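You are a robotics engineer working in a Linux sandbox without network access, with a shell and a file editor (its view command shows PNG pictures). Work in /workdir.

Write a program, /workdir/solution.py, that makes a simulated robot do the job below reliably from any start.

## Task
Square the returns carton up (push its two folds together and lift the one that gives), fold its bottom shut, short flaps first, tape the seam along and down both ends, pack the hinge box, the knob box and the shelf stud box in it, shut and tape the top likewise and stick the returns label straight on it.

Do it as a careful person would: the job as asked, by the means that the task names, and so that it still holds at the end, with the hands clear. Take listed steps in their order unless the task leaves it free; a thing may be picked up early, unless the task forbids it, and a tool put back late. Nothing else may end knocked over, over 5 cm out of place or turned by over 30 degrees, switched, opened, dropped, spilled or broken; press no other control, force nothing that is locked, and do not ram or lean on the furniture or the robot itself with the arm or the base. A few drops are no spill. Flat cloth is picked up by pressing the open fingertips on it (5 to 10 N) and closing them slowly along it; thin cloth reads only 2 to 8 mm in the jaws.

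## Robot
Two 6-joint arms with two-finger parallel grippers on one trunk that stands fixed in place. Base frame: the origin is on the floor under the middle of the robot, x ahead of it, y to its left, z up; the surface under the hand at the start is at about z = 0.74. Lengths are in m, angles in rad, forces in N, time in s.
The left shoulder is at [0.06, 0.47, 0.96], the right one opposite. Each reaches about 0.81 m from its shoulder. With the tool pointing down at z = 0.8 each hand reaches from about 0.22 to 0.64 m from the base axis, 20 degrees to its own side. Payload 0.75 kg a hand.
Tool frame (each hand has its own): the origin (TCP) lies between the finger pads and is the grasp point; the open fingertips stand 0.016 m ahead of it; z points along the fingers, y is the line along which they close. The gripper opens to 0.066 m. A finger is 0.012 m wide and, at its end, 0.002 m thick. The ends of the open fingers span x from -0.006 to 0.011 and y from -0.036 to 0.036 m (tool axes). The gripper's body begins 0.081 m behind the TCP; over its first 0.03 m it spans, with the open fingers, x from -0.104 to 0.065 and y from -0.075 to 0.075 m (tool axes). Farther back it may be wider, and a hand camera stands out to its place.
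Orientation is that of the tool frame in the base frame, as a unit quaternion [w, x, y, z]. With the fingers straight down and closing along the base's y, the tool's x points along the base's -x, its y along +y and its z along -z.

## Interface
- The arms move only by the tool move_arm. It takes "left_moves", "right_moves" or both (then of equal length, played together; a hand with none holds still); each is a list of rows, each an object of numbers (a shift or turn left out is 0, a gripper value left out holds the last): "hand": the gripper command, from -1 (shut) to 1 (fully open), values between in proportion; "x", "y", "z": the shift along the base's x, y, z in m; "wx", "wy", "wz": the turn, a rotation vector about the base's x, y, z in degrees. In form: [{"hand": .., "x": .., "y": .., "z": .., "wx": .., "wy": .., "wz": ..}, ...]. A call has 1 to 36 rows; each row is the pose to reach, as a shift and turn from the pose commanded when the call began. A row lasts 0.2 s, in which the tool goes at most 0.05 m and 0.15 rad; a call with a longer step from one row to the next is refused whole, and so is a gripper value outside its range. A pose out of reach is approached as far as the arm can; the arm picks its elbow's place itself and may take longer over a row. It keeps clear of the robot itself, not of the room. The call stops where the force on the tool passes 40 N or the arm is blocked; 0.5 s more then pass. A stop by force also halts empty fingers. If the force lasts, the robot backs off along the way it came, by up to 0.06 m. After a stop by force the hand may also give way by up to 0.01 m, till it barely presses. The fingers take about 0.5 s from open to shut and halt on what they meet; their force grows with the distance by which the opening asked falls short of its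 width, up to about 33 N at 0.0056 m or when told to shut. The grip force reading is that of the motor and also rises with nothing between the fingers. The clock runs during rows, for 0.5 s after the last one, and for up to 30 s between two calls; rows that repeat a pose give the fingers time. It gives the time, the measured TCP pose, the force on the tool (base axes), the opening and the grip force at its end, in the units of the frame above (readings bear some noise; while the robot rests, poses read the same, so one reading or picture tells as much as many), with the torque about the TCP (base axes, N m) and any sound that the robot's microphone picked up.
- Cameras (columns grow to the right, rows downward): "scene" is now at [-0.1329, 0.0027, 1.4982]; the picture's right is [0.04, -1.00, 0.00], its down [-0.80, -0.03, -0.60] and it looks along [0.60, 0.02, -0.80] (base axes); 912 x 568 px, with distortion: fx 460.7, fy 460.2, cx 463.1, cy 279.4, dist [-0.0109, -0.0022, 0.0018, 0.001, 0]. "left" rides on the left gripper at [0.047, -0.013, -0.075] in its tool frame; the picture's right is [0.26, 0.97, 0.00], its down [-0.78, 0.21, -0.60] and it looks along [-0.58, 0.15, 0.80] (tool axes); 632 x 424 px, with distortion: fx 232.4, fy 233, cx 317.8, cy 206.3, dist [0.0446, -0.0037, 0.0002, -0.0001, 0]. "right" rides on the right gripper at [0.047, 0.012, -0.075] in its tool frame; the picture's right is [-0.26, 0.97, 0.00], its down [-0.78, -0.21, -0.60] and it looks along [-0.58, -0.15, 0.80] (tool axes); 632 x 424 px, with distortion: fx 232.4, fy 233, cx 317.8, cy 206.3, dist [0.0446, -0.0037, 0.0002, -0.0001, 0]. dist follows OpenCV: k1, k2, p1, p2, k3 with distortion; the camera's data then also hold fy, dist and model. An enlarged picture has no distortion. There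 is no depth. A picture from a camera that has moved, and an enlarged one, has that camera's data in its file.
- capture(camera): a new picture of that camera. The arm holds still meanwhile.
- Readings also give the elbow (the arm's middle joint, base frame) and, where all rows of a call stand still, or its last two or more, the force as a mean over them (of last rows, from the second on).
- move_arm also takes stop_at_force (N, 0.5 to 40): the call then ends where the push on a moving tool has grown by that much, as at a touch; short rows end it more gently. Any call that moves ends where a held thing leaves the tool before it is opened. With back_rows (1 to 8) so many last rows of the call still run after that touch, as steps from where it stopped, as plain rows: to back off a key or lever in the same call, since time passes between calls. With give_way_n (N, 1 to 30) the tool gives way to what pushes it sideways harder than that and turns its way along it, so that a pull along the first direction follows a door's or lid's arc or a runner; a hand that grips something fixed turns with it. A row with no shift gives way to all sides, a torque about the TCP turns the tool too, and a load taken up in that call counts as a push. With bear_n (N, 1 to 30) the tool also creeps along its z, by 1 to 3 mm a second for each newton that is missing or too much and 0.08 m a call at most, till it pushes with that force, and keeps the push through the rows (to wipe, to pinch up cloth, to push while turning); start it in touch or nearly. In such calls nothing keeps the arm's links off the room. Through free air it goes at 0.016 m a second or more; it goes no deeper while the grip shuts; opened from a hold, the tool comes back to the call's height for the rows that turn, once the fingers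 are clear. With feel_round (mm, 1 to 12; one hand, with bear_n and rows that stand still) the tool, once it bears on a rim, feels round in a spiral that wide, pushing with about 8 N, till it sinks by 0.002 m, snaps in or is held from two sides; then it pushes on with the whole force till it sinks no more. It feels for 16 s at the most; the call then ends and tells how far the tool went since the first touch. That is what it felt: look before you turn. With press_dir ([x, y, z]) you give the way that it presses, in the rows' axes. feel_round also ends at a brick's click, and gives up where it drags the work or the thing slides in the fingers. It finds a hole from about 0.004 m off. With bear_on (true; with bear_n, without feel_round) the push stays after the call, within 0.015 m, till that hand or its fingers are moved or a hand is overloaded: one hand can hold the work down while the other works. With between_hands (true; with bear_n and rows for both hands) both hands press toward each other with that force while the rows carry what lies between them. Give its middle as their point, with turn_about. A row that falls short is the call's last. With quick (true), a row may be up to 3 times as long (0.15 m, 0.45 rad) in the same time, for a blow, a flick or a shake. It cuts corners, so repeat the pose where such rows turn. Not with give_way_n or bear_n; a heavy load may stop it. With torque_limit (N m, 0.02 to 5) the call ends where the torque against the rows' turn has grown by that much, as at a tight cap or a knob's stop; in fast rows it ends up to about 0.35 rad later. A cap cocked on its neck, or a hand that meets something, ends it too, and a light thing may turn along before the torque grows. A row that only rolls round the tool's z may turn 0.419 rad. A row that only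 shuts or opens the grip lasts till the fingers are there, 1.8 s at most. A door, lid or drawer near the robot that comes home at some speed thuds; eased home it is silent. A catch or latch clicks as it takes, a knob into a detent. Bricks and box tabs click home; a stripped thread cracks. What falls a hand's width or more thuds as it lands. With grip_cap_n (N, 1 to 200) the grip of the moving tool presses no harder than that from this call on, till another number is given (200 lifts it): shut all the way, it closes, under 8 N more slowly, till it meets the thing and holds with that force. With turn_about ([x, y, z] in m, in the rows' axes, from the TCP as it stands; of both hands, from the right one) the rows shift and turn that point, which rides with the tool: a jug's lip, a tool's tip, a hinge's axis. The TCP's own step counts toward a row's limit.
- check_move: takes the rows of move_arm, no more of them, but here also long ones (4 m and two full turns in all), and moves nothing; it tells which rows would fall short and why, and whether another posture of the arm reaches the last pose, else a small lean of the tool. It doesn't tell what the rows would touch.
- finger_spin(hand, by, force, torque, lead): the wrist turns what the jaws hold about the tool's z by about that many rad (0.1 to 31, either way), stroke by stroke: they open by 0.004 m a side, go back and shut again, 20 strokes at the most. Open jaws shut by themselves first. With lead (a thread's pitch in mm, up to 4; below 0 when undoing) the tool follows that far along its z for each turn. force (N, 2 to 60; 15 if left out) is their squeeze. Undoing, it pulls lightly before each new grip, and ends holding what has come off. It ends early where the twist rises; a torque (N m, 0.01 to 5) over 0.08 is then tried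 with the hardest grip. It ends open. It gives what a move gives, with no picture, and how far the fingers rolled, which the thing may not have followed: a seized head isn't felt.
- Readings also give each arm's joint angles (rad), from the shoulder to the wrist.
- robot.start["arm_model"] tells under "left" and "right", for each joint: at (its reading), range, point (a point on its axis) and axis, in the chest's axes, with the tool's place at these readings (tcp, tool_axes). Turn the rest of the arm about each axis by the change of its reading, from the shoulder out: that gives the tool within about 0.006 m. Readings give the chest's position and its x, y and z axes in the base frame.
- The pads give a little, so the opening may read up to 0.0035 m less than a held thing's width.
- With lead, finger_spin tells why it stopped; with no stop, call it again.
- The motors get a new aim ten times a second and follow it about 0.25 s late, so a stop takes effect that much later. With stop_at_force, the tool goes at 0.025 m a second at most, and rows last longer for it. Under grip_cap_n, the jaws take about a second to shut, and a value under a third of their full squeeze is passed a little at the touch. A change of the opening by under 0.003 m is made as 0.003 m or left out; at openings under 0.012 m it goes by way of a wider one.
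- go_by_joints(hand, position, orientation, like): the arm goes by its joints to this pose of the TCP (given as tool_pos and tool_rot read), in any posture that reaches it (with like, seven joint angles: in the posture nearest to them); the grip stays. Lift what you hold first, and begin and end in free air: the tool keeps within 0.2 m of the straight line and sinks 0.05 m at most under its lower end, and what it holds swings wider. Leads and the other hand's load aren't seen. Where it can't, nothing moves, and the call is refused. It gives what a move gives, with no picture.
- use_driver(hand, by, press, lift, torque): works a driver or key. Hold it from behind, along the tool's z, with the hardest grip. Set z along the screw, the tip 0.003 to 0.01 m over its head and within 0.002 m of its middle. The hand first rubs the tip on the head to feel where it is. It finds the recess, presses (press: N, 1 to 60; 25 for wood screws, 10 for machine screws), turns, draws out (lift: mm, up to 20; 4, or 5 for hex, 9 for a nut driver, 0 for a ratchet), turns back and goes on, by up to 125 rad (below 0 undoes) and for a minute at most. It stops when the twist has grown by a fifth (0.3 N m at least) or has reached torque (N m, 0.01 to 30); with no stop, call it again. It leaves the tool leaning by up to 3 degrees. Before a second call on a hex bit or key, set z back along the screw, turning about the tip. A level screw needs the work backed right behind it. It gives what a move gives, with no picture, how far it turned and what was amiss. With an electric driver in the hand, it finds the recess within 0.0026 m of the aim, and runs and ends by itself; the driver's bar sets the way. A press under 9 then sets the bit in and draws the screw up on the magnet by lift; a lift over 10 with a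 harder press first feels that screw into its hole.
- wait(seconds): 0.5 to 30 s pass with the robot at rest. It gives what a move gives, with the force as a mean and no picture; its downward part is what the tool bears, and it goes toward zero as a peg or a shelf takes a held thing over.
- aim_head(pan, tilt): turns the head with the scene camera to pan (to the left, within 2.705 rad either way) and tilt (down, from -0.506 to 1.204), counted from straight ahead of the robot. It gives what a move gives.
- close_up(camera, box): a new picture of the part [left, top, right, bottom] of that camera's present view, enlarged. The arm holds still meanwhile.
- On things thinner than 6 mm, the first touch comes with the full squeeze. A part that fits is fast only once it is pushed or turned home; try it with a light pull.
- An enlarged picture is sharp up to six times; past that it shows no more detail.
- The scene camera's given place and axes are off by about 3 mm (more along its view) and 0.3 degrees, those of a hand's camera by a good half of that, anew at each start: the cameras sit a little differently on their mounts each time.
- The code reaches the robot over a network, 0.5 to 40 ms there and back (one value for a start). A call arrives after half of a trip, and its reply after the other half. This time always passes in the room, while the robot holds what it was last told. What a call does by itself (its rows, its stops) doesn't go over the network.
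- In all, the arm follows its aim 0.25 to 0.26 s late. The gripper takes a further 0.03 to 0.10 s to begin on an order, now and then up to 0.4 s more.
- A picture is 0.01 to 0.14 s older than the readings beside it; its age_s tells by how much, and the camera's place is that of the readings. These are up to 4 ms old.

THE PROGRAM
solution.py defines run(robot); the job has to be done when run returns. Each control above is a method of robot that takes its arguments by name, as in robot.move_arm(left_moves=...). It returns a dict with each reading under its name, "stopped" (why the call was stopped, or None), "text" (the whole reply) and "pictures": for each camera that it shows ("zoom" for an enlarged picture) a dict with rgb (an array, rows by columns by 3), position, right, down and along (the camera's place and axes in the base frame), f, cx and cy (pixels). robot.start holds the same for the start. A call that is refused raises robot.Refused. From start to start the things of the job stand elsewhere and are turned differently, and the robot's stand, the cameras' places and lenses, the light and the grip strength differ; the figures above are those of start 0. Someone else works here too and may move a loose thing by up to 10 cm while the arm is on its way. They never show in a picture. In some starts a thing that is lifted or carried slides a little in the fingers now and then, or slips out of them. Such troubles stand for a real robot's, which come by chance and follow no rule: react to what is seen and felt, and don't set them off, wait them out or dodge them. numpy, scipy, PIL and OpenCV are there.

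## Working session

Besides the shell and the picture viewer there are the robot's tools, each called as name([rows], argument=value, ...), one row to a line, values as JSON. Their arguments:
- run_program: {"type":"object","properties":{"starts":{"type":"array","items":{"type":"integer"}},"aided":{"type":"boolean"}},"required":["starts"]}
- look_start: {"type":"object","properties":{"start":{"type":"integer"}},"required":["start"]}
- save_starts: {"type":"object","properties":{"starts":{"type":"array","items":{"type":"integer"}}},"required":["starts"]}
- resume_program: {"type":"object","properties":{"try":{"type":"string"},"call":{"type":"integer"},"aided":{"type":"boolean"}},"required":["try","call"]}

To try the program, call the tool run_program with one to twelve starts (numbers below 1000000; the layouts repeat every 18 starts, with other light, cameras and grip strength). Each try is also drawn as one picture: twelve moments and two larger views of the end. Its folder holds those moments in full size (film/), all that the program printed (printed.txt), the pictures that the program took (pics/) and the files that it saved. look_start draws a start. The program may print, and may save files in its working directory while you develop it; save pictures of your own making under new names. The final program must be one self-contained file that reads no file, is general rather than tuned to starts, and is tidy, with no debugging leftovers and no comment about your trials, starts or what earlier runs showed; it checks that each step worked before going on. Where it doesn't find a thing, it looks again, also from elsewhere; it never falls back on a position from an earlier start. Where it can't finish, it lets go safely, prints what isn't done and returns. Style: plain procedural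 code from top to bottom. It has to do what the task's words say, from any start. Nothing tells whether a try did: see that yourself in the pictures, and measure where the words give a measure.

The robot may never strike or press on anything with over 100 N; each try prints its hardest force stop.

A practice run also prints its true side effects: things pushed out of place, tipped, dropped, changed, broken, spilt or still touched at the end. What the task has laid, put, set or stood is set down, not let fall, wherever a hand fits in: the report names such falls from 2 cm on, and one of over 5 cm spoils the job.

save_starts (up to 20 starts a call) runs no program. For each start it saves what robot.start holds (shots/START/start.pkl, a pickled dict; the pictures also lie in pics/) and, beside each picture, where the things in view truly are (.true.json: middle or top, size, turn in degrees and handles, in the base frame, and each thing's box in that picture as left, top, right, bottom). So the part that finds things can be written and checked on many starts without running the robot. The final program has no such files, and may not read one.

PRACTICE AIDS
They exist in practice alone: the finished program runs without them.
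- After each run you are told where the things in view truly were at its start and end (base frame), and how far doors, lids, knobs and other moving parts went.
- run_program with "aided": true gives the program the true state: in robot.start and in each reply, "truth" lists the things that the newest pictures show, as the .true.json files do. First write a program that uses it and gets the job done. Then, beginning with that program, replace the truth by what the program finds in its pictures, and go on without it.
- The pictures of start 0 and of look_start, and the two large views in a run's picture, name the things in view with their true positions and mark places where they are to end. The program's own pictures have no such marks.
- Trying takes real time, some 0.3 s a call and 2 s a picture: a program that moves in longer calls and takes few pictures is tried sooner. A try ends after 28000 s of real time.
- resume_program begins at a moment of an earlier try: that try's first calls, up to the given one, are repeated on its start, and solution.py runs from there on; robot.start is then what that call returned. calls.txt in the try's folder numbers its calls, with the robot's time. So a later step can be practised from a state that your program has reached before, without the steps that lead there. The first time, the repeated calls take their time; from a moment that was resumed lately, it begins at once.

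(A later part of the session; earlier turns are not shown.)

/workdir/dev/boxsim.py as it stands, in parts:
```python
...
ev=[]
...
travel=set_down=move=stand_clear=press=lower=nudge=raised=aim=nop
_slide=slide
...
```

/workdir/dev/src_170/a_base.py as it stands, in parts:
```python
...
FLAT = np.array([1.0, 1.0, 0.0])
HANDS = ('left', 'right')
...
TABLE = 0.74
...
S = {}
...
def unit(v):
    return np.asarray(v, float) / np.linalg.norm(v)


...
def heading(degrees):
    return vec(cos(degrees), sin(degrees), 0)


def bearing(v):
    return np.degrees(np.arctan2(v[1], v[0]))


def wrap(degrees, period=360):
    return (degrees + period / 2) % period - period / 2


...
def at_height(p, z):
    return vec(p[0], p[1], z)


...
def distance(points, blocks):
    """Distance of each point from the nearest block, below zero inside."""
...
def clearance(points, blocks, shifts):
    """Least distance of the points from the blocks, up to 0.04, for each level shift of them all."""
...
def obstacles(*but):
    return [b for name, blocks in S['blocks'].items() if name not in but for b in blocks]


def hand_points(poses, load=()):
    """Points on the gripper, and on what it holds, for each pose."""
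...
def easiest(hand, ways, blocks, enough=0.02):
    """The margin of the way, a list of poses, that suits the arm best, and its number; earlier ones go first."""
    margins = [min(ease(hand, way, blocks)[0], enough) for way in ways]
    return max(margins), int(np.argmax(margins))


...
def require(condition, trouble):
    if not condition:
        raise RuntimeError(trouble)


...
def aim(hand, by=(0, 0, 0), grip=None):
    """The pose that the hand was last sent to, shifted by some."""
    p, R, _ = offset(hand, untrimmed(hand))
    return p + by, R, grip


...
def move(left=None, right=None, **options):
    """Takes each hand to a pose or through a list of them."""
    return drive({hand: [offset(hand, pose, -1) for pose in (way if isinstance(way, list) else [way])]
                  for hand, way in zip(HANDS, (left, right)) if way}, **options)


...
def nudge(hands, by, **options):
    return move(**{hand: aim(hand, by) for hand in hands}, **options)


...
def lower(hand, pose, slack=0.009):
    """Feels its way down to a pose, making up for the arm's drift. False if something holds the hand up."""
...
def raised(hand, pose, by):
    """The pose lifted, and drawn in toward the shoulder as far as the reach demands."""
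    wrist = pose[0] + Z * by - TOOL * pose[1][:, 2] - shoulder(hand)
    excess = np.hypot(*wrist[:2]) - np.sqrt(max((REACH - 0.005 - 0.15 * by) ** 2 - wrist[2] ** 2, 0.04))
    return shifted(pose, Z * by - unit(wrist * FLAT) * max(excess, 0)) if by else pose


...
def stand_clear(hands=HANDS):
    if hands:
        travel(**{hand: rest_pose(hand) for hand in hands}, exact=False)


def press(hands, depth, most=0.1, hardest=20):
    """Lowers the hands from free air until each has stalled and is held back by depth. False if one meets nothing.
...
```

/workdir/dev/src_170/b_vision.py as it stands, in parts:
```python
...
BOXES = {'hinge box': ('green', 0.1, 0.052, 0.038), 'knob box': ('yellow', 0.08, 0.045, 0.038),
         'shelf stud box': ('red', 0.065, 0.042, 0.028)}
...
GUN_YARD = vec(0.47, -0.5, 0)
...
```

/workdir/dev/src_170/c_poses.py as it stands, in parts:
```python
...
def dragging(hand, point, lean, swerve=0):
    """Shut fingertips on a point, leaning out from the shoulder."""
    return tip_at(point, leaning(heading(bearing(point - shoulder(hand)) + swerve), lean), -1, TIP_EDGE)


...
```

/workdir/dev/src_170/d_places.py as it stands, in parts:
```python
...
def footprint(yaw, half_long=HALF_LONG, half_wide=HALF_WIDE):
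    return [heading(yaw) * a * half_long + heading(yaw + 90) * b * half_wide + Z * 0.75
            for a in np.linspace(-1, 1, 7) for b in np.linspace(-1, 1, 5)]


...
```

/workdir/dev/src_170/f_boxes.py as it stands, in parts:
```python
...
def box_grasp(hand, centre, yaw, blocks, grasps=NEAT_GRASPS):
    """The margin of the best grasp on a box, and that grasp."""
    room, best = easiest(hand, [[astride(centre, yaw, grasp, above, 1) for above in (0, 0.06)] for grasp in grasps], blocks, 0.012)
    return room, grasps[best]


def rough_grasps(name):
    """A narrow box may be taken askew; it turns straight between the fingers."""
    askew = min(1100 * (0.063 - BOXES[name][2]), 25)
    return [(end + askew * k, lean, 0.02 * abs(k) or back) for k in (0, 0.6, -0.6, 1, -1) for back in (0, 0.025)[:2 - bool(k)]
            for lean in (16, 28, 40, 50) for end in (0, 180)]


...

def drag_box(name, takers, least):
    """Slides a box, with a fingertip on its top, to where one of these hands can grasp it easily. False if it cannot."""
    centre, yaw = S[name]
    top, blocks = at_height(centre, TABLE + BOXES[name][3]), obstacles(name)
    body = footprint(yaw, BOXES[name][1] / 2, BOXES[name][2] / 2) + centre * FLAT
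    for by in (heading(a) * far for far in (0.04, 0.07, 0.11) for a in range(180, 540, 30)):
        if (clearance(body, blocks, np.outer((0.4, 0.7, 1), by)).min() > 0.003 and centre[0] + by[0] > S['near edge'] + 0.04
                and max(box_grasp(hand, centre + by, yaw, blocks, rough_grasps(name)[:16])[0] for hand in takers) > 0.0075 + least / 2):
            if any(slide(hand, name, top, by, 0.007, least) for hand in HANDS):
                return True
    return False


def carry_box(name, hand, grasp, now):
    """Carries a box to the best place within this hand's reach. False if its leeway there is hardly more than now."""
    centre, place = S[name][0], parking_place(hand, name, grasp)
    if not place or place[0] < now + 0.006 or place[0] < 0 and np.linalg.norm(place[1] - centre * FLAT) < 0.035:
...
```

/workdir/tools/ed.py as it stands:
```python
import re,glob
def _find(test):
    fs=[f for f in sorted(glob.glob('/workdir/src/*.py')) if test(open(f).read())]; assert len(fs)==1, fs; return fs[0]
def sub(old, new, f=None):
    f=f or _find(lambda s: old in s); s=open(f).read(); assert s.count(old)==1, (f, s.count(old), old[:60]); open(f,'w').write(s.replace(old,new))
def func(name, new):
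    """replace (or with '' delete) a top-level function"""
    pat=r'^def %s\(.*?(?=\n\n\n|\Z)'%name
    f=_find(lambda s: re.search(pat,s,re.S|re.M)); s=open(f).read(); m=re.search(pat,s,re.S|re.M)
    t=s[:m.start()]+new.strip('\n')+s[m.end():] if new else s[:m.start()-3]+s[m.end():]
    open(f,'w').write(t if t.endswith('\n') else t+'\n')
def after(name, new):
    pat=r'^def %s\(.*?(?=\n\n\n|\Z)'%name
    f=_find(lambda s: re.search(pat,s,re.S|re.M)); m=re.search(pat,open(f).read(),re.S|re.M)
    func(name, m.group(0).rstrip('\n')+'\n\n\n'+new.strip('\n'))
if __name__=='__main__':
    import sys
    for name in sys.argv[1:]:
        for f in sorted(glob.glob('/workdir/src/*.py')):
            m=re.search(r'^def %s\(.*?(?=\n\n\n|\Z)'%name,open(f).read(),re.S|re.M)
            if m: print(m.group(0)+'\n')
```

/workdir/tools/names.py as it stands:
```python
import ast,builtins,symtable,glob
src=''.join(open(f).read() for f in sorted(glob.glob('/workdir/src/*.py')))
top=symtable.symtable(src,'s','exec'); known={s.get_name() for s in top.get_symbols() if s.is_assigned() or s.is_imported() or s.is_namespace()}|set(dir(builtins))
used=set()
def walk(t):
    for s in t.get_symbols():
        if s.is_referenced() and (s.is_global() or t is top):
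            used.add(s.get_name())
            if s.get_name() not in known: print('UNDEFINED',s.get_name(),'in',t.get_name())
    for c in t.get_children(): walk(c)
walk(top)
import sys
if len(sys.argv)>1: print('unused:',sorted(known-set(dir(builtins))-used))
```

View /workdir/m.png

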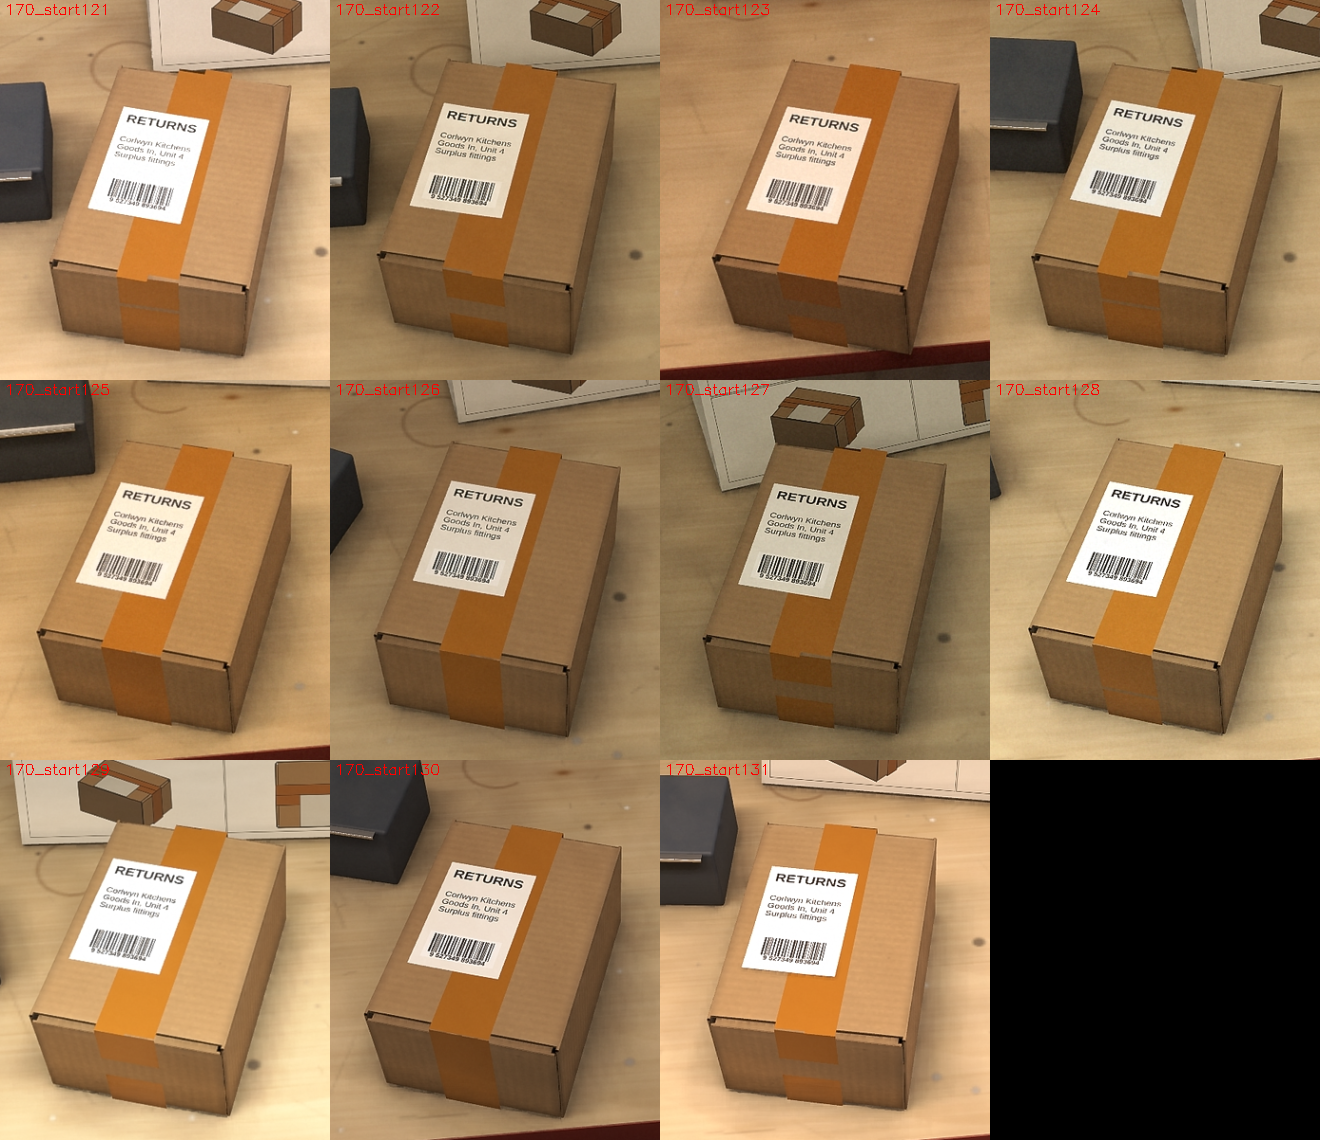

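```bash
cd /workdir && cat src/j_pack.py && cat src/z_run.py && python3 tools/ed.py easiest ease dragging press persist && cat dev/boxsim.py
```

```text
# ---------------------------------------------------------------- packing

def turn_over():
    """Lifts the carton between the hands, rolls it upright and sets it down where it is to be packed."""
    if S['carton'][0][2] == BOTTOM_UP:
        goal, goal_yaw, _ = choose(to_pack, SEAM_YAWS, S['carton'][0], obstacles('carton'))
        O, yaw = arrange(to_lift, [goal_yaw])
        way = flipping(O, yaw, goal + TOP, goal_yaw, -0.016)
        approach(*rolling_over(O, yaw, 180, 0.03, -10))
        require(move_both(way[:1], speed=0.04), 'the hands have caught on the carton')
        require(move_both(way[1:-2], speed=0.08, spin=29), 'the carton has caught on something')
        S['flaps'] = 0, 0
        note_carton(goal + TOP, goal_yaw, standing_panels(UPRIGHT, 0, 0, 0, 90, 0, 0, 0, 0))
        if move_both(way[-2:-1], speed=0.07):
            move_both(way[-1:], speed=0.04)
        require(move_both(releasing(*S['carton']), speed=0.08), 'a hand has caught on something')
    O, yaw = see_standing()
    if len(find_tape(look_close(O + Z * 0.1, 0.26), at_height(O, BOTTOM_UP), yaw)[0]) < 4:
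        S['carton'], S['flaps'] = (at_height(O, BOTTOM_UP), yaw), (90, 90)
        raise RuntimeError('the carton has not turned over')


def pack_box(name, along, above):
    see_box(name)
    for _ in range(3):
        if box_grasp('left', *S[name], obstacles(name))[0] > 0.002 or not shift_box(name):
            break
    take_box('left', name, box_grasp('left', *S[name], obstacles(name))[1])
    O, yaw = see_standing()
    way = entering(O, yaw)
    travel(left=way[0])
    require(move(left=way[1:] + [in_carton(O, yaw, along / 2, 0.085)], speed=0.12), 'the %s has slipped' % name)
    settle(['left'])
    move(left=in_carton(O, yaw, along, 0.045 + above / 2), speed=0.08)
    settle(['left'])
    set_down('left', in_carton(O, yaw, along, above))
    move(left=[in_carton(O, yaw, along, 0.045 + above / 2), in_carton(O, yaw, along / 2, 0.085)], speed=0.14)
    shows = box_inside(look('left'), name, O, yaw)
    move(left=way[::-1], speed=0.14)
    require(shows > 0.06, 'the %s is not in the carton' % name)


# ------------------------------------------------------------------ the job

def back_out(hand):
    """Lifts the hand a little; near the carton, so far that it and its load are clear of any flap."""
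    points = hand_points([aim(hand)], S['load'][hand])[0]
    near = points[distance(points * FLAT, S['blocks'].get('carton', [])) < 0.03, 2]
    rise = max(S['carton'][0][2] + 0.135 - near.min(), 0.05) if len(near) else 0.05
    move(**{hand: raised(hand, aim(hand), rise)}, speed=0.12)


def let_go(hands=HANDS):
    """Lays down what the hands still hold, opens them and brings them to rest."""
    call('wait', seconds=1.5)
    for hand in hands:
        held = S['busy'][hand]
        if held == 'tape gun' and opening(hand) > 0.01 or held in BOXES and opening(hand) > 0.022:
            back_out(hand)
            try:
                put_gun_back() if held == 'tape gun' else put_box_back(hand)
                continue
            except RuntimeError:
                if S['busy'][hand] and opening(hand) > 0.01:
                    take_stock([hand])
                    anchor([hand])
                    press([hand], 0.006, 0.3)
        S['busy'][hand], S['load'][hand] = None, ()
        if held != 'seam':
            grip([hand], max(jaws(opening(hand) + 0.02), 0))
    for hand in hands:
        back_out(hand)
    stand_clear(hands)


def persist(action, *arguments, hands=HANDS):
    """Runs an action that starts from what it sees; after trouble, lets go and runs it anew, three times in all."""
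    for _ in range(2):
        try:
            return action(*arguments)
        except RuntimeError as trouble:
            print('Trying again, because', trouble)
            let_go(hands)
    return action(*arguments)


def square_up():
    persist(push_folds)
    persist(stand_up)
    follow_label()
    persist(make_square)


def shut_bottom():
    if S['flaps'][1] < 70:
        lay_short_flaps()
    if S['flaps'][1] < 90:
        arrange(to_fold_short, [-90])
        sink_short_flaps()
    arrange(to_shut(BOTTOM_UP), SEAM_YAWS)
    fold_long()


def pack():
    follow_label()
    clear_boxes(-0.01)
    persist(turn_over)
    persist(spread_flaps)
    for name, along, above in PACKING:
        persist(pack_box, name, along, above)


def shut_top():
    if S['flaps'][1] < 90:
        if S['flaps'][0] > -30:
            spread_flaps()
        fold_short()
    fold_long()


def run(robot):
    start_up(robot)
    steps = [('finding the things', get_bearings), ('clearing the table', clear_boxes),
             ('squaring the carton up', square_up), ('folding its bottom shut', lambda: persist(shut_bottom)),
             ('taping its bottom', tape_seam), ('packing the boxes', pack),
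             ('folding its top shut', lambda: persist(shut_top)), ('taping its top', tape_seam),
             ('labelling it', lambda: stick_label(persist(take_label)))]
    try:
        while steps:
            steps[0][1]()
            del steps[0]
        print('The carton is packed, taped and labelled.')
    except RuntimeError as trouble:
        print('Stopped, because %s. Not done: %s.' % (trouble, ', '.join(what for what, _ in steps)))
        try:
            let_go()
        except RuntimeError as trouble:
            print('The hands are not at rest, because', trouble)
def easiest(hand, ways, blocks, enough=0.02):
    """The margin of the way, a list of poses, that suits the arm best, and its number; earlier ones go first."""
    margins = [min(ease(hand, way, blocks)[0], enough) for way in ways]
    return max(margins), int(np.argmax(margins))

def ease(hand, poses, blocks=(), shifts=np.zeros((1, 3)), load=()):
    """Least margin of the poses to the arm's limits and to the blocks, for each shift of them all."""
    P = np.array([pose[0] for pose in poses]) + shifts[:, None]
    q, reach = joints(hand, P, np.array([pose[1] for pose in poses]))
    margin = np.min([REACH - reach, reach - 0.206, 0.15 * (3.0 - np.abs(q[..., 3])),
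                     0.15 * (3.0 - np.abs(q[..., 5])), 0.15 * (2.17 - q[..., 4]), 0.15 * (q[..., 4] - 0.15),
                     0.15 * (1.21 + BEND - q[..., 1])], axis=(0, 2))
    hopeful = margin > -0.02
    points = hand_points(poses, load).reshape(-1, 3)
    margin[hopeful] = np.minimum(margin[hopeful], clearance(points, blocks, shifts[hopeful]))
    return margin

def dragging(hand, point, lean, swerve=0):
    """Shut fingertips on a point, leaning out from the shoulder."""
    return tip_at(point, leaning(heading(bearing(point - shoulder(hand)) + swerve), lean), -1, TIP_EDGE)

def press(hands, depth, most=0.1, hardest=20):
    """Lowers the hands from free air until each has stalled and is held back by depth. False if one meets nothing.

    An arm at rest may stick for the first 0.02 of its command, so that much is not taken for a touch.
    """
    held, step = {hand: -0.02 for hand in hands}, max(depth / 2, 0.004)
    while most > 0:
        steps = {hand: np.clip(depth - held[hand], 0.003, step) for hand in hands
                 if (held[hand] < depth - 0.001 or lag(hand)[2] > -depth / 2) and force(hand)[2] < hardest}
        if not steps:
            return True
        before, most = {hand: lag(hand)[2] for hand in steps}, most - max(steps.values())
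        if not move(**{hand: aim(hand, -Z * steps[hand]) for hand in steps}, speed=0.05):
            break
        for hand in steps:
            grown = before[hand] - lag(hand)[2]
            held[hand] = held[hand] + grown if grown > steps[hand] * 0.45 or held[hand] > 0.006 else 0
    return False

def persist(action, *arguments, hands=HANDS):
    """Runs an action that starts from what it sees; after trouble, lets go and runs it anew, three times in all."""
    for _ in range(2):
        try:
            return action(*arguments)
        except RuntimeError as trouble:
            print('Trying again, because', trouble)
            let_go(hands)
    return action(*arguments)

exec(open('dev/ld.py').read())
import time,multiprocessing as mp
runs={}
for d in sorted(glob.glob('runs/1[45]*_start*')):
    try: m=re.search(r'MARK (\d+) get_bearings',open(d+'/log.txt').read())
    except Exception: continue
    if m: runs[int(d.split('start')[1])%18]=(d[5:],int(m[1]))
ev=[]
def see_box(name): S['blocks'][name]=[box_block(name,*S[name])]; return S[name]
def take_box(hand,name,grasp):
    ev.append('%s%s%.0f'%(name[0],hand[0].upper(),1000*box_grasp(hand,*S[name],obstacles(name),[grasp])[0]))
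nop=lambda *a,**k:True
travel=set_down=move=stand_clear=press=lower=nudge=raised=aim=nop
_slide=slide
def slide(hand,name,start,by,depth,least):
    r=_slide(hand,name,start,by,depth,least)
    if r: S[name]=S[name][0]+by,S[name][1]; ev.append('%s~%s%.0f'%(name[0],hand[0],least*1000))
    return r
def one(job):
    lay,k=job; rng=np.random.default_rng(lay*100+k); S.clear(); state(*runs[lay]); ev.clear(); t=time.time()
    name=list(BOXES)[k%3]; c,yaw=S[name]
    for _ in range(100):
        by=heading(rng.uniform(0,360))*rng.uniform(0.06,0.1)
        body=np.array(footprint(yaw,BOXES[name][1]/2,BOXES[name][2]/2))+c*FLAT
        if clearance(body,obstacles(name,'leaflet'),np.outer((.3,.6,1),by)).min()>0.005 and clearance(body,S['blocks']['leaflet'],by[None])[0]>-0.02 and c[0]+by[0]>S['near edge']+.04 and c[1]+by[1]<S['left edge']-.04: break
    S[name]=c+by,yaw; clear_boxes()
    lw=[leeway(n,(S[n][0]*FLAT)[None],S[n][1])[0] for n in BOXES]
    return lay,k,name[0],np.round((c+by)[:2],2),np.round(np.array(lw)*1000).astype(int),' '.join(ev),round(time.time()-t)
if __name__=='__main__':
    res=mp.Pool(int(sys.argv[2])).map(one,[(l,k) for l in sorted(runs) for k in range(int(sys.argv[1]))],1)
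    print(len(res),'cases; layouts',len(runs))
    for r in res:
        if r[4].min()<-15 or re.search(r'~.(0|-)|[LR]-[3-9]|[LR]-1\d',r[5]): print(*r)
```

```bash
cd /workdir && grep -n "slide(\|MARGINS\|NEAT_GRASPS\|TIP_EDGE" src/*.py && cat runs/172_start119/log.txt | tail -40 && cat runs/172_start119/printed.txt | tail -20; cat b.sh
```

```text
src/a_base.py:23:TIP_EDGE = np.array([0.011, 0.0, 0.016])
src/b_vision.py:9:NEAT_GRASPS = ((0, 16, 0), (180, 16, 0))
src/b_vision.py:10:MARGINS = (0.008, 0.0, -0.008, -0.016)
src/c_poses.py:9:    return tip_at(point, leaning(heading(bearing(point - shoulder(hand)) + swerve), lean), -1, TIP_EDGE)
src/c_poses.py:118:    return tip_at(lid(O) + heading(yaw) * along + n * across + Z * above, leaning(-n * SIDE[hand], 58), grip, TIP_EDGE)
src/c_poses.py:286:    return tip_at(point, leaning(heading(yaw + 90), 30), -1, TIP_EDGE)
src/f_boxes.py:12:def box_grasp(hand, centre, yaw, blocks, grasps=NEAT_GRASPS):
src/f_boxes.py:75:                    for grasp in NEAT_GRASPS], axis=0)
src/f_boxes.py:99:def slide(hand, name, start, by, depth, least):
src/f_boxes.py:121:            if any(slide(hand, name, top, by, 0.007, least) for hand in HANDS):
src/f_boxes.py:153:    for least in MARGINS[:1 + int(max(-now, 0) / 0.02)]:
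src/g_bottom.py:306:    tips = p + R @ TIP_EDGE - lid(O)
src/h_tape.py:42:    require(any(slide('right', 'gun', top, (GUN_YARD - middle) * FLAT * share, 0.019, least)
src/h_tape.py:43:                for least in MARGINS for share in (1, 0.6, 0.3)), 'the tape gun lies out of reach')
   MOVED #71 hinge box [ 31. -21.   0.] 0 hand 0.06
   hinge box #74 [0.352 0.27 ] 80 err [3. 2.] -1.9
RES 15 -1 1 25.1 40.0
   hinge box #75 [0.352 0.269] 80 err [3. 1.] -1.6
   MOVED #87 hinge box [-23.  15.   0.] 0 hand 0.04
   hinge box #90 [0.326 0.286] 80 err [2. 1.] -2.0
RES 15 -1 -1 21.1 30.0
   hinge box #91 [0.327 0.286] 81 err [3. 1.] -1.5
   wrist left bent back #101
   MOVED #107 hinge box [ 32. -22.   0.] 0 hand 0.06
   wrist left usual #108
   hinge box #110 [0.364 0.261] 81 err [4. 1.] -1.0
RES 28 -1 1 25.8 45.0
   hinge box #111 [0.363 0.261] 81 err [3. 1.] -0.9
   wrist left bent back #124
   MOVED #125 hinge box [-25.  16.   0.] -1 hand 0.05
   wrist left usual #126
   hinge box #128 [0.338 0.278] 80 err [2. 2.] -0.9
RES 28 -1 -1 21.5 30.0
   hinge box #129 [0.338 0.278] 79 err [2. 2.] -1.8
   MOVED #140 hinge box [ 31. -21.   0.] 2 hand 0.05
   SHORT #142 left hand out of reach, approached as far as the arm can: row 8 (row 8: joint 4, 6 at its end (1 is at the shoulder); short by 0.046 m and 0.14 rad)
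   hinge box #145 [0.374 0.254] 82 err [3. 1.] -0.6
RES 34 -1 1 21.2 43.0
   hinge box #146 [0.374 0.253] 84 err [3. 0.] 1.4
   SHORT #147 left hand out of reach, approached as far as the arm can: row 12 (row 12: the arm can't take that pose from this posture; short by 0.008 m and 0.035 rad)
   SHORT #149 left hand out of reach, approached as far as the arm can: row 1 (row 1: the arm can't take that pose from this posture; short by 0.025 m and 0.087 rad)
   SHORT #151 left hand out of reach, approached as far as the arm can: row 1 (row 1: the arm can't take that pose from this posture; short by 0.028 m and 0.07 rad)
    exec(_PLAN, globals())
    ~~~~^^^^^^^^^^^^^^^^^^
  File "<string>", line 6, in <module>
  File "solution.py", line 452, in travel
    require(all(np.linalg.norm(measured(hand)[0] - goal[0]) < 0.025 for hand, goal in goals.items()), 'an arm falls short')
    ~~~~~~~^^^^^^^^^^^^^^^^^^^^^^^^^^^^^^^^^^^^^^^^^^^^^^^^^^^^^^^^^^^^^^^^^^^^^^^^^^^^^^^^^^^^^^^^^^^^^^^^^^^^^^^^^^^^^^^^
  File "solution.py", line 207, in require
    raise RuntimeError(trouble)
RuntimeError: an arm falls short

   at error #152 l[0.382 0.273 0.845] lag[ 0 -1  2] F[ 0 -1  0] o0 r[ 0.281 -0.624  1.027] lag[ 1 -1  3] F[0 0 2] o66
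MARK 152 error t=228 real=88 O[ 0.393 -0.227  0.746] y-96.3 t[ 1.  -0.1 -0. ] th2.0 
   REPLAY DIFFERS [ 0.002 -0.     0.006  0.003  0.003  0.005 -0.052]
   MOVED #71 hinge box [ 31. -21.   0.] 0 hand 0.06
   MOVED #87 hinge box [-23.  15.   0.] 0 hand 0.04
   MOVED #107 hinge box [ 32. -22.   0.] 0 hand 0.06
   MOVED #125 hinge box [-25.  16.   0.] -1 hand 0.05
   MOVED #140 hinge box [ 31. -21.   0.] 2 hand 0.05
    raise RuntimeError(trouble)
RuntimeError: an arm falls short
#!/bin/bash
# b.sh [-r rundir call] 'plan code'  : dev build (src + harness);  b.sh final : the real program
cd /workdir
if [ "$1" = "final" ]; then cat src/*.py > solution.py; python3 -m py_compile solution.py && echo built final; exit; fi
python3 - "$@" <<'P'
import sys,pickle,base64,zlib,glob
a=sys.argv[1:]; B=0; ST=[]
while a and a[0]=='-r':
    st=pickle.load(open(sorted(glob.glob('runs/%s*'%a[1]))[0]+'/states.pkl','rb'))[int(a[2])]; d=pickle.loads(st); r=d['reading']
    d.setdefault('misses',{'flap':0,'label':0}); st=pickle.dumps(d)
    if 'drawings' not in d:
        d['drawings']=pickle.load(open('dev/drawings.pkl','rb'))[int(a[1].split('start')[1])]; st=pickle.dumps(d)
    ST.append((int(a[2]),[float(v) for v in list(r['left_tool_pos'])+list(r['right_tool_pos'])+[r['t']/1000]],base64.b64encode(zlib.compress(st)).decode())); a=a[3:]
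trace='get_bearings hang_gun tow_gun shift_box drag_flat push_folds stand_up make_square lay_short_flaps sink_short_flaps arrange fold_short fold_long take_gun put_gun_back tape_seam turn_over spread_flaps pack_box take_label stick_label'
src=''.join(open(f).read() for f in sorted(glob.glob('src/*.py')))
open('solution.py','w').write(src+'\n_BASE = %d; _STATE = %r; _PLAN = %r; _TRACE = %r\n'%(B,ST,a[0] if a else '',trace)+open('dev/harness.py').read())
P
python3 -c "exec(open('solution.py').read())" && python3 tools/names.py && echo built
```

```bash
cd /workdir && nproc && sed -n 30,48p src/h_tape.py && (time python3 dev/boxsim.py 9 $(nproc)) > /tmp/bs_old.txt 2>&1; cat /tmp/bs_old.txt
```

```text
2
    del S['blocks']['gun']


def same_lie(a, b, shift, turned):
    """Whether the gun lies on the same side in both places, and no more than this shifted and turned."""
    return a[3] == b[3] and np.hypot(a[0] - b[0], a[1] - b[1]) < shift and abs(wrap(a[2] - b[2])) < turned


def drag_gun(gun):
    """Slides the gun toward the free table with a fingertip on its hub or, if it stands on its edge, on its handle."""
    middle, R = lying_gun(*gun)
    top = middle + R @ ROLL + Z * GUN_HALF if abs(gun[3]) == 1 else middle + R @ GUN_END + Z * 0.01
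    require(any(slide('right', 'gun', top, (GUN_YARD - middle) * FLAT * share, 0.019, least)
                for least in MARGINS for share in (1, 0.6, 0.3)), 'the tape gun lies out of reach')


def tow_gun(gun):
    """Lays a gun that stands on its edge down on the free table. False if the hand has no room."""
    ways = [towing(gun, side, lean) for lean in (0, 20, -20, 40) for side in (1, -1)]
162 cases; layouts 18
4 2 s [0.65 0.01] [25 25 22] kL12 hL12 s~l-8 sR12 sL12 2
4 5 s [0.66 0.01] [25 25 22] kL12 hL12 s~l-16 sR12 sL12 2
7 2 s [ 0.7  -0.03] [  25   23 -199] hL12 k~l8 kL12 2
8 2 s [ 0.65 -0.01] [25 25 10] hL12 kL12 s~r-16 sR12 1
8 5 s [ 0.67 -0.04] [25 25 16] hL12 kL12 s~r-16 sR12 1
10 5 s [0.61 0.04] [25 25 25] kL12 h~l8 hL12 s~l0 sL11 1
10 8 s [ 0.62 -0.02] [25 24  5] kL12 h~l8 hL12 s~r0 sR12 1

real	1m15.963s
user	2m27.279s
sys	0m1.947s
```

```bash
cd /workdir && grep -n "^BOXES" -A3 src/*.py && python3 tools/ed.py leaning tip_at on_box obstacles box_block hand_points follow_label footprint nudge && grep -n "feeder" src/*.py | head -20
```

```text
src/b_vision.py:5:BOXES = {'hinge box': ('green', 0.1, 0.052, 0.038), 'knob box': ('yellow', 0.08, 0.045, 0.038),
src/b_vision.py-6-         'shelf stud box': ('red', 0.065, 0.042, 0.028)}
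src/b_vision.py-7-# Where each goes in the carton, along its seam and over its floor, so that the short flaps can swing past them.
src/b_vision.py-8-PACKING = (('shelf stud box', -0.052, 0.004), ('hinge box', 0.014, 0), ('knob box', 0.003, 0.036))
def leaning(way, lean):
    """Fingers down, tipped by lean toward the level direction way, closing across it."""
    return axes(way * sin(lean) - Z * cos(lean), -way * cos(lean) - Z * sin(lean))

def tip_at(point, R, grip=None, spot=TIP):
    """The pose that puts a spot of the tool on a point."""
    return point - R @ spot, R, grip

def on_box(centre, way, lean, above, grip):
    """Fingers astride a box whose length lies along way."""
    return tip_at(at_height(centre, TABLE + 0.015 + above) + way * 0.017, leaning(way, lean), grip)

def obstacles(*but):
    return [b for name, blocks in S['blocks'].items() if name not in but for b in blocks]

def box_block(name, centre, yaw):
    return block(centre, yaw, *BOXES[name][1:3], TABLE + BOXES[name][3])

def hand_points(poses, load=()):
    """Points on the gripper, and on what it holds, for each pose."""
    clouds = []
    for p, R, grip in poses:
        fingers = FINGERS + np.sign(FINGERS) * Y * 0.0165 * (1 + (1 if grip is None else grip))
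        clouds.append(p + np.vstack([GRIPPER, fingers, np.reshape(load, (-1, 3))]) @ R.T)
    return np.array(clouds)

def follow_label():
    """Notes where the label and its feeder are now, if all of the label is in sight."""
    note_label(*find_label(look_close(S['label'][0], 0.3), 0.92) or S['label'])

def footprint(yaw, half_long=HALF_LONG, half_wide=HALF_WIDE):
    return [heading(yaw) * a * half_long + heading(yaw + 90) * b * half_wide + Z * 0.75
            for a in np.linspace(-1, 1, 7) for b in np.linspace(-1, 1, 5)]

def nudge(hands, by, **options):
    return move(**{hand: aim(hand, by) for hand in hands}, **options)

src/b_vision.py:282:    """The label on its feeder: its middle, and the heading from its free end to the other."""
src/c_poses.py:263:def at_feeder(label, along, above, pitch, swerve):
src/e_find.py:67:    S['blocks']['feeder'] = [block(centre + heading(yaw) * 0.026, yaw, 0.12, 0.118, LABEL_HEIGHT),
src/e_find.py:76:    """Notes where the label and its feeder are now, if all of the label is in sight."""
src/k_label.py:8:        ways = [[at_feeder(S['label'], along + 0.005 * S['misses']['label'], above, pitch, swerve) for along, above in (
src/k_label.py:11:        margins = [ease('left', way, obstacles('feeder', 'carton'))[0] for way in ways]
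src/k_label.py:18:    """Pinches the label's free end, peels it off its feeder and sees how it sits in the fingers."""
src/k_label.py:25:    way = ways[easiest('left', ways, obstacles('feeder'), 0.015)[1]]
```

```bash
cd /workdir && sed -n 55,100p src/e_find.py && python3 tools/ed.py lower clearance distance block see_box travel settle move && grep -n "^FINGERS\|^GRIPPER\|^TIP\|^REACH\|^TABLE" -A2 src/a_base.py
```

```text
        way = unit((spot - shoulder('left')) * FLAT)
        pose = raised('left', tip_at(at_height(spot, 0.96) - way * 0.06, leaning(way, 10), 1), 0.01)
        if ease('left', [pose], obstacles())[0] > 0:
            travel(left=pose, exact=False)
            found = find_box(look('left'), name)
            if found:
                return found
    raise RuntimeError('I cannot find the ' + name)


def note_label(centre, yaw):
    S['label'] = centre, yaw
    S['blocks']['feeder'] = [block(centre + heading(yaw) * 0.026, yaw, 0.12, 0.118, LABEL_HEIGHT),
                             block(centre, yaw, LABEL_LONG, LABEL_WIDE, LABEL_HEIGHT)]


def see_label():
    note_label(*see('label', find_label, lambda found: found[0]))


def follow_label():
    """Notes where the label and its feeder are now, if all of the label is in sight."""
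    note_label(*find_label(look_close(S['label'][0], 0.3), 0.92) or S['label'])


def see_gun():
    found = see('tape gun', find_gun, lambda found: lying_gun(*found)[0])
    middle, R = lying_gun(*found)
    top = TABLE + (0.058 if abs(found[3]) == 1 else 0.13)
    S['blocks']['gun'] = [block(middle + R @ spot, found[2], length, width, top) for spot, length, width in (
        (ROLL, 0.1, 0.1), (vec(-0.09, -0.0175, 0), 0.13, 0.024), (vec(0.11, -0.035, 0), 0.09, 0.06))]
    return found


def note_carton(O, yaw, shape):
    """Notes where the carton is; shape holds the corners of its panels for a carton over the origin along x."""
    size = np.ptp(shape, axis=(0, 1))
    S['carton'], S['carton shape'], S['carton panels'] = (O, yaw), shape, shape @ turn(Z, yaw).T + O * FLAT
    S['blocks']['carton'] = [block(O, yaw, size[0], size[1], shape[..., 2].max() + 0.004)]


def see_carton(parts, z, rest=(), steps=(), stiffness=0.0):
    """Finds the carton by a model of it; gives the model's values after x, y and yaw."""
    O, yaw = S['carton']

    def finder(picture):
def lower(hand, pose, slack=0.009):
    """Feels its way down to a pose, making up for the arm's drift. False if something holds the hand up."""
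    for _ in range(16):
        miss = pose[0] - measured(hand)[0]
        if miss[2] > -0.002 or lag(hand)[2] < -0.015 or force(hand)[2] > 18:
            break
        move(**{hand: (aim(hand)[0] + miss * FLAT * 0.7 + Z * max(miss[2], -0.009), pose[1], None)}, speed=0.05)
    retrim(hand, aim(hand)[0] - measured(hand)[0])
    return miss[2] > -slack

def clearance(points, blocks, shifts):
    """Least distance of the points from the blocks, up to 0.04, for each level shift of them all."""
    least = np.full(len(shifts), 0.04)
    for one in blocks:
        low = points[points[:, 2] < one[5] + 0.04]
        if len(low) and len(shifts):
            least = np.minimum(least, distance(low + shifts[:, None], [one]).min(1))
    return least

def distance(points, blocks):
    """Distance of each point from the nearest block, below zero inside."""
    nearest = np.full(points.shape[:-1], 1.0)
    for x, y, yaw, a, b, top in blocks:
        dx, dy = points[..., 0] - x, points[..., 1] - y
        gaps = np.stack([np.abs(dx * cos(yaw) + dy * sin(yaw)) - a,
                         np.abs(dy * cos(yaw) - dx * sin(yaw)) - b, points[..., 2] - top])
        nearest = np.minimum(nearest, np.sqrt((np.maximum(gaps, 0) ** 2).sum(0)) + np.minimum(gaps.max(0), 0))
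    return nearest

def block(centre, yaw, length, width, top):
    """An obstacle that stands on the table."""
    return vec(centre[0], centre[1], yaw, length / 2, width / 2, top)

def see_box(name):
    """Finds a box from the head or, where something hides it, with the left hand's camera."""
    try:
        see(name, lambda picture: find_box(picture, name), lambda found: found[0])
    except RuntimeError:
        S[name] = peer_for_box(name)
    S['blocks'][name] = [box_block(name, *S[name])]
    return S[name]

def travel(left=None, right=None, exact=True):
    """Brings the hands to poses in free air; where an arm falls short of a row, it goes on from there."""
    goals = {hand: goal for hand, goal in zip(HANDS, (left, right)) if goal}
    for _ in range(3):
        anchor(goals)
        for hand in goals:
            S['trim'][hand] = Z * (GUN_SAG if S['busy'][hand] == 'tape gun' else 0), np.eye(3)
        if drive({hand: route(hand, offset(hand, goal, -1)) for hand, goal in goals.items()}, 0.24, 42):
            return settle(goals if exact else [])
        require(not any(word in str(S['stopped']) for word in ('force', 'something')), 'an arm has met something on its way')
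    require(all(np.linalg.norm(measured(hand)[0] - goal[0]) < 0.025 for hand, goal in goals.items()), 'an arm falls short')

def settle(hands):
    """Trims the command until the soft arm reads where it was sent."""
    for _ in range(2):
        goals = {}
        for hand in hands:
            (p, R, _), (at, has, _) = aim(hand), measured(hand)
            if np.linalg.norm(p - at) > 0.003 or np.linalg.norm(turn_between(has, R)) > 0.03:
                goals[hand] = retrim(hand, np.clip(p - at, -0.035, 0.035), R @ has.T)
        if not goals:
            return
        move(**goals)

def move(left=None, right=None, **options):
    """Takes each hand to a pose or through a list of them."""
    return drive({hand: [offset(hand, pose, -1) for pose in (way if isinstance(way, list) else [way])]
                  for hand, way in zip(HANDS, (left, right)) if way}, **options)

17:TABLE = 0.74
18-
19-# The arm: upper arm, forearm, wrist to TCP, and the bend in the upper arm.
--
21:REACH = 0.601
22:TIP = np.array([0.0, 0.0, 0.016])
23:TIP_EDGE = np.array([0.011, 0.0, 0.016])
24-FINGERTIP = np.array([0.001, 0.0338, 0.015])
25-FINGER_END = np.array([(s * x, y, z) for s in (1, -1) for x, y, z in (
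--
27:GRIPPER = np.array(
28-    [(x, s * y, z) for s in (1, -1) for x, y, z in (
29-        (0.03, 0.075, -0.081), (-0.03, 0.075, -0.081), (0.03, 0.075, -0.105), (-0.03, 0.075, -0.105),
--
32:FINGERS = np.array(
33-    [(x, s * y, z) for s in (1, -1) for x, y, z in (
34-        (0.002, 0.003, 0.016), (0.002, 0.013, -0.02), (0.025, 0.018, -0.055), (-0.025, 0.018, -0.055))])
```

```bash
cd /workdir && PYTHONPATH=tools python3 - <<'P'
from ed import *
func('slide','''def slide(hand, name, start, by, depth, least, leans):
    """Moves a thing with a fingertip that is pressed on its top by depth. False if the margin is under least."""
    ways = [[dragging(hand, start + shift, lean, swerve) for shift in (Z * 0.03, 0 * Z, by)]
            for lean in leans for swerve in SWERVES]
    room, best = easiest(hand, ways, obstacles(name), 0.015)
    if room > least:
        travel(**{hand: ways[best][0]})
        require(press([hand], depth), 'the fingertip has missed the ' + name)
        nudge([hand], by + unit(by) * 0.008, speed=0.04)
        nudge([hand], Z * 0.05)
        stand_clear([hand])
    return room > least
''')
after('slide','''def shove(hand, name, by, least):
    """Pushes a box square to one of its sides with the shut fingers. False if the margin is under least."""
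    (centre, yaw), (_, length, width, _) = S[name], BOXES[name]
    gap = unit(by) * 0.018
    side = at_height(centre, TABLE + 0.009) - unit(by) * np.dot(footprint(yaw, length / 2, width / 2), unit(by)).max()
    ways = [[dragging(hand, side + shift, lean, swerve) for shift in (Z * 0.05 - gap, -gap, by)]
            for lean in LEANS for swerve in SWERVES]
    ways = [way for way in ways if distance(hand_points(way[:2]), S['blocks'][name]).min() > 0.006]
    room, best = easiest(hand, ways, obstacles(name), 0.015) if ways else (least, None)
    if room > least:
        travel(**{hand: ways[best][0]})
        require(lower(hand, ways[best][1]), 'a finger has landed on or beside the ' + name)
        move(**{hand: ways[best][2]}, speed=0.05)
        move(**{hand: raised(hand, aim(hand, -gap), 0.05)})
        stand_clear([hand])
    return room > least
''')
func('drag_box','''def drag_box(name, takers, least):
    """Slides a box to where one of these hands can grasp it easily. False if it cannot.

    A fingertip drags it by its top only while the hand leans little; else the box is pushed.
    """
    centre, yaw = S[name]
    top, blocks = at_height(centre, TABLE + BOXES[name][3]), obstacles(name)
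    body = footprint(yaw, BOXES[name][1] / 2, BOXES[name][2] / 2) + centre * FLAT
    for by in (heading(a + wrap(yaw, 30)) * far for far in (0.04, 0.07, 0.11) for a in range(180, 540, 30)):
        if (clearance(body, blocks, np.outer((0.4, 0.7, 1), by)).min() > 0.003 and centre[0] + by[0] > S['near edge'] + 0.04
                and max(box_grasp(hand, centre + by, yaw, blocks, rough_grasps(name)[:16])[0] for hand in takers) > 0.0075 + least / 2):
            if (any(slide(hand, name, top, by, 0.007, least, (15, 28, 34)) for hand in HANDS)
                    or abs(wrap(bearing(by) - yaw, 90)) < 1 and any(shove(hand, name, by, least) for hand in HANDS)):
                return True
    return False
''')
sub("(GUN_YARD - middle) * FLAT * share, 0.019, least)","(GUN_YARD - middle) * FLAT * share, 0.019, least, LEANS)")
sub("MARGINS = (0.008, 0.0, -0.008, -0.016)\n","MARGINS = (0.008, 0.0, -0.008, -0.016)\nLEANS = (15, 28, 40, 50)\nSWERVES = (0, 35, -35, 70, -70)\n")
P
python3 tools/ed.py wrap raised aim bearing; python3 - <<'P'
s=open('/workdir/dev/boxsim.py').read()
s=s.replace('''def slide(hand,name,start,by,depth,least):
    r=_slide(hand,name,start,by,depth,least)''','''_shove=shove
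def shove(hand,name,by,least):
    r=_shove(hand,name,by,least)
    if r: S[name]=S[name][0]+by,S[name][1]; ev.append('%s>%s%.0f'%(name[0],hand[0],least*1000))
    return r
def slide(hand,name,start,by,depth,least,leans):
    r=_slide(hand,name,start,by,depth,least,leans)''').replace("r'~.(0|-)|","r'>|~.(0|-)|")
open('/workdir/dev/boxsim.py','w').write(s)
P
cat dev/ld.py | head -20; (time python3 dev/boxsim.py 9 2) 2>&1
```

```text
def wrap(degrees, period=360):
    return (degrees + period / 2) % period - period / 2

def raised(hand, pose, by):
    """The pose lifted, and drawn in toward the shoulder as far as the reach demands."""
    wrist = pose[0] + Z * by - TOOL * pose[1][:, 2] - shoulder(hand)
    excess = np.hypot(*wrist[:2]) - np.sqrt(max((REACH - 0.005 - 0.15 * by) ** 2 - wrist[2] ** 2, 0.04))
    return shifted(pose, Z * by - unit(wrist * FLAT) * max(excess, 0)) if by else pose

def aim(hand, by=(0, 0, 0), grip=None):
    """The pose that the hand was last sent to, shifted by some."""
    p, R, _ = offset(hand, untrimmed(hand))
    return p + by, R, grip

def bearing(v):
    return np.degrees(np.arctan2(v[1], v[0]))

import pickle,sys,re,glob
exec(''.join(open(f).read() for f in sorted(glob.glob('/workdir/src/*.py'))))
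np.set_printoptions(precision=3,suppress=True,linewidth=190)
def load(run):
    """[(call, picture as the program saw it, truth, state, reading)]"""
    out=[]
    try:
        st=pickle.load(open(sorted(glob.glob('/workdir/runs/'+run+'*'))[0]+'/states.pkl','rb')); d=pickle.loads(st[max(st)])
        S.update({k:d[k] for k in ('drawings','near edge','left edge') if k in d})
    except Exception as e: print(e)
    for n,pic,T,s,r in pickle.load(open(sorted(glob.glob('/workdir/runs/'+run+'*'))[0]+'/pics.pkl','rb')):
        out.append((n,pic,T,s,r))
    return out
def ready(item):
    n,pic,T,s,r=item; S.update({'eye offsets':np.zeros(6),'joint offsets':{h:np.zeros(6) for h in HANDS}}); S.update(s); S['reading']=r
    p=dict(pic,rgb=cv2.imdecode(pic['rgb'],1)); cam='scene'
    if p['rgb'].shape[0]==424 and p['f']<300: cam=min(HANDS,key=lambda h:np.linalg.norm(vec(*r[h+'_tool_pos'])-p['position']))
    p=true_view(p,cam)
    if 'dist' not in p: p.update(rgb=cv2.resize(p['rgb'],None,fx=.5,fy=.5,interpolation=cv2.INTER_AREA),f=p['f']/2,cx=p['cx']/2-.25,cy=p['cy']/2-.25)
    w=s.get(cam+' wood')
162 cases; layouts 18
4 2 s [0.65 0.01] [  25   25 -124] kL12 hL12 2
4 5 s [0.66 0.01] [  25   25 -131] kL12 hL12 2
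7 2 s [ 0.7  -0.03] [  25   24 -199] hL12 k~l8 kL12 2
8 2 s [ 0.65 -0.01] [  25   25 -150] hL12 kL12 1
8 5 s [ 0.67 -0.04] [  25   25 -177] hL12 kL12 1
10 5 s [0.61 0.04] [25 25 25] kL12 h~l8 hL12 s~l-8 s~l8 sL12 2
10 8 s [ 0.62 -0.02] [  25   25 -121] kL12 h~l8 hL12 1

real	1m10.637s
user	2m17.531s
sys	0m1.621s
```

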